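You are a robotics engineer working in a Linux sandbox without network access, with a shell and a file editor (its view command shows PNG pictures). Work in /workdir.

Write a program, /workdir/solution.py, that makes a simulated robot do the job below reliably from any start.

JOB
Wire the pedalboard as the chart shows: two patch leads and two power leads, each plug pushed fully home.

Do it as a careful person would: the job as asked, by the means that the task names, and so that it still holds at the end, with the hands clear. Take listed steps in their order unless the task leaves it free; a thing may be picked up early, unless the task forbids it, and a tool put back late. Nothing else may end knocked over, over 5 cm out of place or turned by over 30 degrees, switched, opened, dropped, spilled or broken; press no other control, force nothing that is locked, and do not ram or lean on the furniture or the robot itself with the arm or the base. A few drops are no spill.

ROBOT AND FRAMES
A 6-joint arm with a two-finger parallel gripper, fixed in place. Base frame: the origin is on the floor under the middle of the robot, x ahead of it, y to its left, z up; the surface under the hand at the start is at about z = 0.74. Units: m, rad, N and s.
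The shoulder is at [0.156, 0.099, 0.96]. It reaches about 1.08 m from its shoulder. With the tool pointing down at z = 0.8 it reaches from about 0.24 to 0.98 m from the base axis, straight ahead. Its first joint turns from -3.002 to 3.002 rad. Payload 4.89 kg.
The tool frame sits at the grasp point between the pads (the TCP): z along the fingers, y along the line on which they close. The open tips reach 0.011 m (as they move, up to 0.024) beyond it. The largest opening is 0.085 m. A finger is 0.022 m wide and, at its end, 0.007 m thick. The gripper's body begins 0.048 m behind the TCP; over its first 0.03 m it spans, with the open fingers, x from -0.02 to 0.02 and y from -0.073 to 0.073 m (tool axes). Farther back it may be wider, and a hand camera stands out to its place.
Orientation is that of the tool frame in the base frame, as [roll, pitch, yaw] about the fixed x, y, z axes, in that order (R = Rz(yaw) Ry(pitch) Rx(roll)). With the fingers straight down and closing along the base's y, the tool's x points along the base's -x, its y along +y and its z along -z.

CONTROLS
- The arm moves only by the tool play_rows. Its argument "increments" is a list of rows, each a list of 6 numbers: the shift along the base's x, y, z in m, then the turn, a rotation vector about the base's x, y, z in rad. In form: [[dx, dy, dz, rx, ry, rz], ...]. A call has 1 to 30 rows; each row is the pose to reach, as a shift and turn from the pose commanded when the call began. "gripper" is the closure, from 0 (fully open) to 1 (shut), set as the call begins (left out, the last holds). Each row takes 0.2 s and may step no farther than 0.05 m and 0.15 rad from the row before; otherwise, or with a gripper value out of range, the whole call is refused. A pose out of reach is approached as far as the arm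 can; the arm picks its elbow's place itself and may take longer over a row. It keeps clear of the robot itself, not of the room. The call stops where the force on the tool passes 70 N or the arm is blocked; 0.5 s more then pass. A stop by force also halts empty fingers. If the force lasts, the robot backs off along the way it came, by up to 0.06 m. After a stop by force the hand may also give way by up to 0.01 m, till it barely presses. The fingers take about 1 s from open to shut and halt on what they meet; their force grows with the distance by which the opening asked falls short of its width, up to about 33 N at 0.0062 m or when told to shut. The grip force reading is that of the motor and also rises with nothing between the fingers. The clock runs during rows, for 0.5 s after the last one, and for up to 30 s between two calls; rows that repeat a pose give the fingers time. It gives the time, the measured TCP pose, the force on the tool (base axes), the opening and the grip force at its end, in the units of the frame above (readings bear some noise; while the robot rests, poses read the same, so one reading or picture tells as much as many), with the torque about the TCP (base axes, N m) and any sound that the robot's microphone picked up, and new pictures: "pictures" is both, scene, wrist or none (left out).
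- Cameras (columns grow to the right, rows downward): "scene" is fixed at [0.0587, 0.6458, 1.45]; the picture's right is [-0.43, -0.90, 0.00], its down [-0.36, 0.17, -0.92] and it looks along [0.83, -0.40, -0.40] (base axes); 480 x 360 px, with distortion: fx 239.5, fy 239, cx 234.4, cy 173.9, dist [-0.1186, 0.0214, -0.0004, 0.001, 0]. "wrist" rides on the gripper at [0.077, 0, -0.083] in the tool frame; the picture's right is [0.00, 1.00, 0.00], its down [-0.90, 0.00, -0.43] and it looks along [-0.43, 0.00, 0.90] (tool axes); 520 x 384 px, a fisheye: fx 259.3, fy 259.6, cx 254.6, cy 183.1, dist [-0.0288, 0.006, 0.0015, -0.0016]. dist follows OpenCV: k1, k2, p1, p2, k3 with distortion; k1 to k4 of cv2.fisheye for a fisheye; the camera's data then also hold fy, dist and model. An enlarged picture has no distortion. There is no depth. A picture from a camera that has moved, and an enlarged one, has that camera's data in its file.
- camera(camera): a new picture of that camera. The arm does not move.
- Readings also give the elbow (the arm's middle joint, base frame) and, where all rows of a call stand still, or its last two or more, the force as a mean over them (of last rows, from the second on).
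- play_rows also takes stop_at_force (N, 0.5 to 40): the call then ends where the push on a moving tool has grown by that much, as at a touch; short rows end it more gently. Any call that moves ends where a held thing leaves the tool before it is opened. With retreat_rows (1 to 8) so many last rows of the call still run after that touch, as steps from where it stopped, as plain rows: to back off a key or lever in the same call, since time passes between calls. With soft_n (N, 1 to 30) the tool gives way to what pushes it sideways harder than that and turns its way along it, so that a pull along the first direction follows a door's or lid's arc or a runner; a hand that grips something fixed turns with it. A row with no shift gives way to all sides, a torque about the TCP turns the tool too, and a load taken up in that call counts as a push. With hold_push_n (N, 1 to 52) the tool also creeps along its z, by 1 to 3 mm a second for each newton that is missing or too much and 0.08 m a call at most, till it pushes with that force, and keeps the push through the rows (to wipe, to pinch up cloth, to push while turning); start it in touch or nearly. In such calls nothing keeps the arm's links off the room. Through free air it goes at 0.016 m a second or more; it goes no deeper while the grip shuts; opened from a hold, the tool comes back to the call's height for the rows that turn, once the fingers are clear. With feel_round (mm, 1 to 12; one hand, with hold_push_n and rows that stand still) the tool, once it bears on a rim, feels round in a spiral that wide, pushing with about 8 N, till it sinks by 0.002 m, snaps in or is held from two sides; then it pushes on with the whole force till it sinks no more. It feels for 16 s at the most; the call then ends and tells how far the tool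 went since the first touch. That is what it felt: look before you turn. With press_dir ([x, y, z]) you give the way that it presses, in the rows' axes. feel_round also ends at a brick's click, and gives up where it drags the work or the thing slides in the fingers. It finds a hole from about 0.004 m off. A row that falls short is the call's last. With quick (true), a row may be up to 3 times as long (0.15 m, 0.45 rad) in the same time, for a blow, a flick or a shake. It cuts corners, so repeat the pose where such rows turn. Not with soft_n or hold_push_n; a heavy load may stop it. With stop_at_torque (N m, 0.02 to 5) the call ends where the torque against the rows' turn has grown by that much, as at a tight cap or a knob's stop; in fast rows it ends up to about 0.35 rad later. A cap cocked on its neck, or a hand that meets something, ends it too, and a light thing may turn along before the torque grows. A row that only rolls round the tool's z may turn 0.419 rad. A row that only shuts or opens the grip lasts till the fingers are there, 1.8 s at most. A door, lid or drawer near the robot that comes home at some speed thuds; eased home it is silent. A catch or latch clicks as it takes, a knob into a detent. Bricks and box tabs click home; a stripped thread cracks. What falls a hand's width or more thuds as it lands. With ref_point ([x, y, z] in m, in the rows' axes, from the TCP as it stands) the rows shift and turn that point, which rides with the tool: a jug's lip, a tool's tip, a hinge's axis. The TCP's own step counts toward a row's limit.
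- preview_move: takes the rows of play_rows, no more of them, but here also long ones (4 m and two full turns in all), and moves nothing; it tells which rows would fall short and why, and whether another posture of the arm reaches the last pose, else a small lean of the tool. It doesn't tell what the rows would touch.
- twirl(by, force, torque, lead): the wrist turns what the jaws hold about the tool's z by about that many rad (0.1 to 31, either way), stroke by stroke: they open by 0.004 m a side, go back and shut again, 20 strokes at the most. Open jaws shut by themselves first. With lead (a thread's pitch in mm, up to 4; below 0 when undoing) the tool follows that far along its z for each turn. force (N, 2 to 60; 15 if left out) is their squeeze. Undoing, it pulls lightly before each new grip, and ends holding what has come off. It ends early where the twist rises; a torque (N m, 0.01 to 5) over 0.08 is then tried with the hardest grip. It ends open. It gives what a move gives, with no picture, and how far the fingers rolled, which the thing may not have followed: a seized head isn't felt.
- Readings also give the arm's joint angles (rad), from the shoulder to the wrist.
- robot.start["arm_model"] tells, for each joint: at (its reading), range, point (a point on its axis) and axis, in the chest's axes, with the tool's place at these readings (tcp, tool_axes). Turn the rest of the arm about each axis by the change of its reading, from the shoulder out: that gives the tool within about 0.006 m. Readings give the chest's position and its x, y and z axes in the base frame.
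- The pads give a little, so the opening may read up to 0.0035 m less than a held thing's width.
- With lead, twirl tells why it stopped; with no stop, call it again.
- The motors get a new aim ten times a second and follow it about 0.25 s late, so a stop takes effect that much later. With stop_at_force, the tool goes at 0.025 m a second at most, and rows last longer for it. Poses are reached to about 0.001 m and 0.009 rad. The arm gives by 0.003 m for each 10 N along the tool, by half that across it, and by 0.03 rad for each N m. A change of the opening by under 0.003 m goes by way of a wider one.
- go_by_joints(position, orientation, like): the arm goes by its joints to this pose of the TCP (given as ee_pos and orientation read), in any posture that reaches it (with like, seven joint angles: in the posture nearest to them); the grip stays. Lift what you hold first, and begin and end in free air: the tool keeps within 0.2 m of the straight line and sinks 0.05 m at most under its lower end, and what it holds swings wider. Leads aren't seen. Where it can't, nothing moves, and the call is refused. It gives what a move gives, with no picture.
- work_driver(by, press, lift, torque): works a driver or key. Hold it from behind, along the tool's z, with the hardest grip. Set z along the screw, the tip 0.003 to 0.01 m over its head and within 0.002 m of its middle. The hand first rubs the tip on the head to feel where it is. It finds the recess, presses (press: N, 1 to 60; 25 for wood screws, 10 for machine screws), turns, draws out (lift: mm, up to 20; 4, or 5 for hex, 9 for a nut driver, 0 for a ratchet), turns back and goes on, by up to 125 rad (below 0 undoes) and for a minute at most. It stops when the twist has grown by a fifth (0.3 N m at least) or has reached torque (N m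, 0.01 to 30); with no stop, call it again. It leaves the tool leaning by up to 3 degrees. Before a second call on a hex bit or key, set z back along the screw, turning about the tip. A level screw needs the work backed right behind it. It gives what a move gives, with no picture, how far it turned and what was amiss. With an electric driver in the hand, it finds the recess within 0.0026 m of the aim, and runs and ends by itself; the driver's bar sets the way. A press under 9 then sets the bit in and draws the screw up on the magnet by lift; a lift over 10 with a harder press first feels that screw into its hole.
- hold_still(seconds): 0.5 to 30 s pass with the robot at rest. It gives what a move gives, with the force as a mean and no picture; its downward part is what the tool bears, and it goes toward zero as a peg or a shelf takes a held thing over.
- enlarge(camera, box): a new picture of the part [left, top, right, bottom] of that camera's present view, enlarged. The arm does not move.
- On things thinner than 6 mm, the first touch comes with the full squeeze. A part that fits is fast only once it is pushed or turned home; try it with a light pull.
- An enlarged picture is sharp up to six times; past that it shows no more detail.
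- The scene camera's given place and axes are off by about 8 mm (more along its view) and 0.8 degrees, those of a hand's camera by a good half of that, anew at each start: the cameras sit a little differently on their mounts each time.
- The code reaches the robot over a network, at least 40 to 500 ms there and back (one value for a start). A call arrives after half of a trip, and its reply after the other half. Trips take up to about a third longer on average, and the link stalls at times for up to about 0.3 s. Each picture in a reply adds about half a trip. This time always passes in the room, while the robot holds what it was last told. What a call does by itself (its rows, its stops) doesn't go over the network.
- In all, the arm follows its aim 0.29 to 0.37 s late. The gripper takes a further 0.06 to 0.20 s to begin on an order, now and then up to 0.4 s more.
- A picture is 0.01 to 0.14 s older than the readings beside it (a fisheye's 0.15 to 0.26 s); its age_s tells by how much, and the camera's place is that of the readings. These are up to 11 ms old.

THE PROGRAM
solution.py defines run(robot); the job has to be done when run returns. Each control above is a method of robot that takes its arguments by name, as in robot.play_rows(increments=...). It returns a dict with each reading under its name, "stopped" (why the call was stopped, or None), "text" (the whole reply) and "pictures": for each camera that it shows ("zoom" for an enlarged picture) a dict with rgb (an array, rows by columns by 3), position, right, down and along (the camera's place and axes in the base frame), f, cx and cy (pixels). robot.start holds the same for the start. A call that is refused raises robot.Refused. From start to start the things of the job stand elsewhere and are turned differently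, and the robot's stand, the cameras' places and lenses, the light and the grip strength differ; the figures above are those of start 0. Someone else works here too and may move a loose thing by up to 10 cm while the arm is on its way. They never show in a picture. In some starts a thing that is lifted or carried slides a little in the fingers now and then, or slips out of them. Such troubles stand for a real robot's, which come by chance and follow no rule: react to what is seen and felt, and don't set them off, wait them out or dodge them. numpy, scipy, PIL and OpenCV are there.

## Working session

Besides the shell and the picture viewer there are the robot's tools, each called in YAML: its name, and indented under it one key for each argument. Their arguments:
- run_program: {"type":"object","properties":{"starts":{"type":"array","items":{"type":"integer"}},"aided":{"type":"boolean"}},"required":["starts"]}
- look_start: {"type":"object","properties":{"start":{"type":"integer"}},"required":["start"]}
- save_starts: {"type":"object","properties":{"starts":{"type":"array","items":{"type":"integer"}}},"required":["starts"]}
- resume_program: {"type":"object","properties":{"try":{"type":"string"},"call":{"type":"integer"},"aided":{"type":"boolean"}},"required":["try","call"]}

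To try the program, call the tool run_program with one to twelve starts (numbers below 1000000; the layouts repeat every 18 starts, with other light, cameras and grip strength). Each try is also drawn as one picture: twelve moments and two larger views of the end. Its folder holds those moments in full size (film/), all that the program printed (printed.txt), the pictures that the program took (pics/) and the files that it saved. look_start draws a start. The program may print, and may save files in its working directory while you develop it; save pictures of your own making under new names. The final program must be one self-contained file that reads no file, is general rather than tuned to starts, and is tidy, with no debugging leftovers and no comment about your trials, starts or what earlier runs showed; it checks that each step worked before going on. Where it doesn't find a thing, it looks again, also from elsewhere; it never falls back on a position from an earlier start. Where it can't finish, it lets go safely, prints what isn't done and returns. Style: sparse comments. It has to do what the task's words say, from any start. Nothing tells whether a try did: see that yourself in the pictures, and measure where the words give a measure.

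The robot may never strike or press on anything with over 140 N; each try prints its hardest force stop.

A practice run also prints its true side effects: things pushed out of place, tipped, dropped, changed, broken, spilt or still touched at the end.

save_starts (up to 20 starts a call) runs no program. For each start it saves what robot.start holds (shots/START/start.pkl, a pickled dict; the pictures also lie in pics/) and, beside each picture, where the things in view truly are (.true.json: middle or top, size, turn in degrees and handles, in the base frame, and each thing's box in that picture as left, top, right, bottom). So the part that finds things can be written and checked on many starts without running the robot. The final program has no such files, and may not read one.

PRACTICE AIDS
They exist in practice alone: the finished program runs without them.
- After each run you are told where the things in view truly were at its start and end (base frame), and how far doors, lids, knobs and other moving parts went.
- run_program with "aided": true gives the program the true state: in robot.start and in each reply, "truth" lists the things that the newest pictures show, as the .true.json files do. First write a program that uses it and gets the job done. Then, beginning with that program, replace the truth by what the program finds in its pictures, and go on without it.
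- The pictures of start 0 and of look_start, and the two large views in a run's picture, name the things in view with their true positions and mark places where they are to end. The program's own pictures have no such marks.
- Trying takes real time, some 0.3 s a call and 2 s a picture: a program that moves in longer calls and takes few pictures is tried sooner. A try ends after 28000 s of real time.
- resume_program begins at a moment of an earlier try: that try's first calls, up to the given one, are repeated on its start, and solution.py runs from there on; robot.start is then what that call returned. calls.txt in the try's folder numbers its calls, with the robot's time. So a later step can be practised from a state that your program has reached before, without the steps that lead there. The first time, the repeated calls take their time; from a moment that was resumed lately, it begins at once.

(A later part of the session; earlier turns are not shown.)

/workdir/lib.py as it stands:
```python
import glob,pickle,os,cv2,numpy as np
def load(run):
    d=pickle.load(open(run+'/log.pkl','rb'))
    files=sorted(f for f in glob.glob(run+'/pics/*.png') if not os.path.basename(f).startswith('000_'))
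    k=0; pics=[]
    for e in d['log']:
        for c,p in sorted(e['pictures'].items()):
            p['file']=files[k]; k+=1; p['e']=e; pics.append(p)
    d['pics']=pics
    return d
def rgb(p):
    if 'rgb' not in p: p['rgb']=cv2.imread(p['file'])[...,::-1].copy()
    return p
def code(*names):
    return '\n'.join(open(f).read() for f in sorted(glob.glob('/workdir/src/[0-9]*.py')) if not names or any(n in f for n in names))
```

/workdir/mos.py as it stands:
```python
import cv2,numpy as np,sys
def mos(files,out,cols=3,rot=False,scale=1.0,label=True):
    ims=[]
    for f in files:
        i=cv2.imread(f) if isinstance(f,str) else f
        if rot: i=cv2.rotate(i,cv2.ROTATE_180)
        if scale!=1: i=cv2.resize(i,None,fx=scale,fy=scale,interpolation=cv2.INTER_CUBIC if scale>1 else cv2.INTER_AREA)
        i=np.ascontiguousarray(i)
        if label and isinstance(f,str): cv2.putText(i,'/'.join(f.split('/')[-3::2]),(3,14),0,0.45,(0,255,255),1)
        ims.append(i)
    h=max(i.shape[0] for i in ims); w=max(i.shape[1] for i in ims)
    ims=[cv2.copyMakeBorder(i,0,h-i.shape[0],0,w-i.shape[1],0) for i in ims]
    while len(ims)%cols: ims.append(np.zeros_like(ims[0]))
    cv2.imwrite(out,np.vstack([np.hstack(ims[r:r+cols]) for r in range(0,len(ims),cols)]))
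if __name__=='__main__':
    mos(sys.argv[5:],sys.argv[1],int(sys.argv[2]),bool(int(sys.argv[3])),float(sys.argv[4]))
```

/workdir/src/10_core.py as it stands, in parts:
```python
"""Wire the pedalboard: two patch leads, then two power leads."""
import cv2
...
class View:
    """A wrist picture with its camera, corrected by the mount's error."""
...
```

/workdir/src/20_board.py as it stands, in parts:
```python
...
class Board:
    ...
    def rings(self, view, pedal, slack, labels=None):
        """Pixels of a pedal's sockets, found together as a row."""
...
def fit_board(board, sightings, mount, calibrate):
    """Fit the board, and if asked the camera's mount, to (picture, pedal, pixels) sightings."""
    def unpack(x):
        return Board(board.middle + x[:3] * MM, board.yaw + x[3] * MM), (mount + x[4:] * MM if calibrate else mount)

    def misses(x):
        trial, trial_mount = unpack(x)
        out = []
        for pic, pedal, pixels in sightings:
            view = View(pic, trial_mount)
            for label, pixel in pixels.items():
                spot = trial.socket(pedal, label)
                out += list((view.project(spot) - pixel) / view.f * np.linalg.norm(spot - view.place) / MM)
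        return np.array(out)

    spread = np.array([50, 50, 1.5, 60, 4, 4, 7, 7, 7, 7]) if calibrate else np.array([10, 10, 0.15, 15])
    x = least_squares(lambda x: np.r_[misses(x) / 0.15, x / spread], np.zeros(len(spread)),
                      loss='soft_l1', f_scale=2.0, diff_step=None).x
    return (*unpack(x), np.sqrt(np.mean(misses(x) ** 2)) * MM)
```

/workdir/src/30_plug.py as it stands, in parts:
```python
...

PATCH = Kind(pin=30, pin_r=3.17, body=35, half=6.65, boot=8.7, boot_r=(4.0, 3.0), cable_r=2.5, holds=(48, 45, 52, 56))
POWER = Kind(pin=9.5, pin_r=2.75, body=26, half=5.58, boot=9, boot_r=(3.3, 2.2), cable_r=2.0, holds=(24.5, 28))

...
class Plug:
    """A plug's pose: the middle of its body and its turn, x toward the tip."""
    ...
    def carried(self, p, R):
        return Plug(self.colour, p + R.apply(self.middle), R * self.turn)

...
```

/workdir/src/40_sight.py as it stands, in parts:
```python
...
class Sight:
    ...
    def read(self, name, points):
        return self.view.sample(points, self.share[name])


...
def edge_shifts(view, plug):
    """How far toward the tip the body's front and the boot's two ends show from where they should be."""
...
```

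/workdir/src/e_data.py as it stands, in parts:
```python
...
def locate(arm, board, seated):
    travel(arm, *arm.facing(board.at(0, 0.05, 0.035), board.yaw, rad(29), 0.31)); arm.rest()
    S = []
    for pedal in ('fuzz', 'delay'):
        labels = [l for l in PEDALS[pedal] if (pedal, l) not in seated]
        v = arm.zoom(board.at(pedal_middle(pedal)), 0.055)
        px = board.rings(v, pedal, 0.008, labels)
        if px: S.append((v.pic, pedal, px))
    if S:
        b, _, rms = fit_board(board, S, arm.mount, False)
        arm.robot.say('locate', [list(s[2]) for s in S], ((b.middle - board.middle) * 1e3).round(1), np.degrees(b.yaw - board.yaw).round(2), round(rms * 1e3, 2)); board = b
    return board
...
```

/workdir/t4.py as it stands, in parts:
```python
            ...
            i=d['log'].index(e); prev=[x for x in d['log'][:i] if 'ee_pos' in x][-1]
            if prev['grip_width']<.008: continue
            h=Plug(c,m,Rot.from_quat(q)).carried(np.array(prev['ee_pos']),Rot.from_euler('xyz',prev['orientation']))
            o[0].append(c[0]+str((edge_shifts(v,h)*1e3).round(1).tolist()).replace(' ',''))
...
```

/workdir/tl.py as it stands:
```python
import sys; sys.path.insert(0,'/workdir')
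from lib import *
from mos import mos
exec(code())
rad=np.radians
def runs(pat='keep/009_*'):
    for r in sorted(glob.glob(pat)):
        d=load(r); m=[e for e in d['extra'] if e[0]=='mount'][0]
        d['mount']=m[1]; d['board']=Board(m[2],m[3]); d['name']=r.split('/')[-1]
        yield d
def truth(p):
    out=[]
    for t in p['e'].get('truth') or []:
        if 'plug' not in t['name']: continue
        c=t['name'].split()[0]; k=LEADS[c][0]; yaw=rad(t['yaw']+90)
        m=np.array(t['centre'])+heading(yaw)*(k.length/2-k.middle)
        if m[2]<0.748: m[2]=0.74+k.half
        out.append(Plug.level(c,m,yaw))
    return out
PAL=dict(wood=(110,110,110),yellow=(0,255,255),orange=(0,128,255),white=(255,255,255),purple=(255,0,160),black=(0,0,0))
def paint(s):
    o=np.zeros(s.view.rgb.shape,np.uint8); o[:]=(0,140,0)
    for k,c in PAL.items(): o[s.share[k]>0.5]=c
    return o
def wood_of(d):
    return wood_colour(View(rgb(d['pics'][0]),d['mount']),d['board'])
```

```bash
cd /workdir && python3 - <<'E'
s=open('src/30_plug.py').read()
s=s.replace('body=35, half=6.65, boot=8.7','body=34, half=6.65, boot=9.2').replace('body=26, half=5.58, boot=9,','body=25.5, half=5.58, boot=9.4,')
open('src/30_plug.py','w').write(s)
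E
cat > t5.py <<'E'
from tl import *
import tl
src=code('20_')
for d in runs():
    if d['name'].endswith('t0'): continue
    B=d['board']; S=[]
    for p,pedal in zip(d['pics'][1:9],['chorus','fuzz','chorus','supply','delay','delay','fuzz','delay']):
        S.append((p,pedal,B.rings(View(rgb(p),d['mount']),pedal,.008)))
    for zs,n in ((1.5,6),(1.5,8),(0.05,6),(0.05,8)):
        g=dict(vars(tl)); exec(src.replace('[50, 50, 1.5,',f'[50, 50, {zs},'),g)
        b,m,rms=g['fit_board'](g['Board']([*B.middle[:2],0.7817],B.yaw),S[:n],np.zeros(6),True)
        o=[]
        for p in d['pics']:
            e=p['e']
            if e['tag']=='pre':
                c,mm,q=p['e']['held']; v=View(rgb(p),m)
                i=d['log'].index(e); prev=[x for x in d['log'][:i] if 'ee_pos' in x][-1]
                if prev['grip_width']<.008: continue
                h=Plug(c,mm,Rot.from_quat(q)).carried(np.array(prev['ee_pos']),Rot.from_euler('xyz',prev['orientation']))
                o.append(np.median(edge_shifts(v,h))*1e3)
        print(d['name'][9:],zs,n,b.middle.round(4),(m*1e3).round(1),round(rms*1e3,3),np.round(np.mean(o),2))
    print('   truth',[t for p in d['pics'] for t in p['e'].get('truth') or [] if t['name']=='pedalboard'][0]['centre'])
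E
python3 t5.py
```

```text
13 1.5 6 [0.8151 0.139  0.7824] [-0.4  2.6 -4.  11.1  0.6 -0.9] 0.056 2.8
13 1.5 8 [0.815  0.1388 0.7822] [ 0.1  1.8 -3.   8.7 -2.8 -0.9] 0.134 1.96
13 0.05 6 [0.815  0.1388 0.7817] [-0.4  1.6 -3.6  9.5 -0.3 -1. ] 0.082 1.74
13 0.05 8 [0.8149 0.1387 0.7817] [ 0.2  1.4 -2.7  8.7 -3.  -0.7] 0.138 1.32
   truth [0.884, 0.137, 0.781]
15 1.5 6 [ 0.8135 -0.0728  0.782 ] [-1.6 -2.   4.6  4.8 -4.1 -4.1] 0.082 1.63
15 1.5 8 [ 0.8135 -0.0727  0.7821] [-1.4 -1.7  5.4  6.2 -4.7 -4.2] 0.128 1.68
15 0.05 6 [ 0.8135 -0.0729  0.7817] [-1.6 -2.4  4.8  4.1 -4.6 -4.2] 0.085 1.08
15 0.05 8 [ 0.8134 -0.0728  0.7817] [-1.4 -2.   5.6  6.2 -4.9 -4. ] 0.13 1.15
   truth [0.883, -0.068, 0.781]
16 1.5 6 [0.8587 0.0482 0.7816] [ 1.7  0.4 -8.   2.9  6.5 -6. ] 0.055 0.63
16 1.5 8 [0.8585 0.0483 0.7816] [ 2.5  0.7 -7.1  4.7  3.1 -6. ] 0.126 0.5
16 0.05 6 [0.8587 0.0482 0.7817] [ 1.7  0.5 -8.   3.1  6.6 -6. ] 0.054 0.73
16 0.05 8 [0.8585 0.0483 0.7817] [ 2.5  0.8 -7.1  4.7  3.1 -6.1] 0.127 0.64
   truth [0.928, 0.052, 0.781]
5 1.5 6 [ 0.9104 -0.0731  0.7808] [-2.1 -4.8 -0.9 -5.7  0.1  2.6] 0.066 0.04
5 1.5 8 [ 0.9105 -0.0733  0.7807] [-2.9 -5.7  0.2 -9.4  2.5  3.1] 0.118 -0.74
5 0.05 6 [ 0.9105 -0.0729  0.7817] [-2.3 -3.7 -1.5 -4.1  1.6  2.5] 0.096 1.47
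5 0.05 8 [ 0.9106 -0.0731  0.7817] [-2.9 -4.9 -0.3 -9.5  3.1  2.8] 0.138 0.54
   truth [0.98, -0.075, 0.781]
7 1.5 6 [0.9077 0.0266 0.7815] [-1.5  0.  -1.5 -1.6  2.9  0.2] 0.063 1.64
7 1.5 8 [0.9077 0.0266 0.7814] [-1.1 -0.  -0.3 -1.2  1.4  0.9] 0.14 1.24
7 0.05 6 [0.9078 0.0267 0.7817] [-1.5  0.3 -1.7 -1.1  3.2  0.2] 0.065 1.98
7 0.05 8 [0.9077 0.0266 0.7817] [-1.1  0.2 -0.4 -1.2  1.5  0.8] 0.141 1.66
   truth [0.977, 0.028, 0.781]
```

```bash
cd /workdir && for s in 7 15; do grep -A16 "PLUG white" keep/009_start$s/trace.txt | head -17 | cut -c1-210 | sed "s/\['[a-z_', ]*'\]//"; done; python3 - <<'E'
from tl import *
import collections
c=collections.Counter(t['centre'][2] for d in runs() for p in d['pics'] if p['e']['tag'] in('seat',) for t in p['e']['truth'] if 'plug' in t['name'])
print(c)
E
```

```text
PLUG white ('supply', 'A') [0.835 0.035 0.746] 0.0
  #155 play6   t198.2 p[0.8918, 0.036, 0.8718] F[1.08, 0.15, -0.31] w0.02  
  #156 enlarge pic43 ['run', '<module>']
  #157 play6  {'gripper': 0.7745882352941177} t200.1 p[0.8278, 0.0346, 0.817] F[0.05, 0.21, -0.08] w0.0191  
  #158 enlarge pic44 ['run', '<module>']
  #159 play1 ['run', '<module>']  t201.1 p[0.8287, 0.0357, 0.7838] F[1.4, -0.3, 6.4] w0.0191  
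  #160 play5 ['run', '<module>'] {'stop_at_force': 4} t202.7 p[0.829, 0.0347, 0.7778] F[-1.2, 0.3, 4.1] w0.0191 stopped in row 5: the force on the tool changed by as much as was asked; the commanded pose now li
  #161 play3  {'gripper': 1.0} t204.3 p[0.8292, 0.0355, 0.7782] F[-0.13, 1.62, 3.8] w0.0  
width 0.0
  #162 enlarge pic45 ['run', '<module>']
  #163 play11 ['run', '<module>']  t207.3 p[0.867, -0.0132, 0.8139] F[0.43, -0.17, 0.0] w0.0  
  #164 enlarge pic46 ['run', '<module>']
ring [ 0.1 -4.   1.7] 0.21 width 0.0
inhand []
lost
  #165 play3  {'gripper': 0.7647058823529411} t209.1 p[0.867, -0.0132, 0.814] F[-0.17, 0.04, -0.02] w0.0197  
  #166 play8   t211.3 p[0.7929, 0.0251, 0.9826] F[-0.78, 0.05, 0.41] w0.0197  
PLUG white ('supply', 'A') [0.721 0.007 0.746] -14.0
  #157 play7   t229.3 p[0.7761, 0.0106, 0.8717] F[0.36, 0.09, -0.52] w0.0203  
  #158 enlarge pic43 ['run', '<module>']
  #159 play7  {'gripper': 0.7745882352941177} t231.8 p[0.7144, 0.0082, 0.8156] F[0.31, -0.28, -0.32] w0.0194  
  #160 enlarge pic44 ['run', '<module>']
  #161 play1 ['run', '<module>']  t233.1 p[0.7131, 0.0069, 0.779] F[0.2, 0.1, -0.1] w0.0188  
  #162 play5 ['run', '<module>'] {'stop_at_force': 4} t235.0 p[0.7156, 0.008, 0.7708] F[0.5, 0.7, 2.5] w0.0188 stopped in row 5: the force on the tool changed by as much as was asked; the commanded pose now lie
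  #163 play3  {'gripper': 1.0} t236.8 p[0.7139, 0.0083, 0.7759] F[-1.26, -0.21, 7.61] w0.004  
width 0.004
  #164 enlarge pic45 ['run', '<module>']
  #165 play14 ['run', '<module>']  t240.8 p[0.7691, -0.1107, 0.8116] F[-10.43, 5.15, -1.23] w0.004  
  #166 enlarge pic46 ['run', '<module>']
ring [ 0.1 -0.9 -2.3] 0.17 width 0.004
inhand []
lost
  #167 play3  {'gripper': 0.7647058823529411} t243.9 p[0.767, -0.1098, 0.8115] F[-2.8, -0.59, 0.75] w0.02  
  #168 play8   t246.3 p[0.7021, -0.0792, 0.9849] F[-0.72, 0.42, 0.48] w0.02  
Counter({0.781: 102, 0.746: 96, 0.747: 31, 0.758: 2, 0.782: 1})
```

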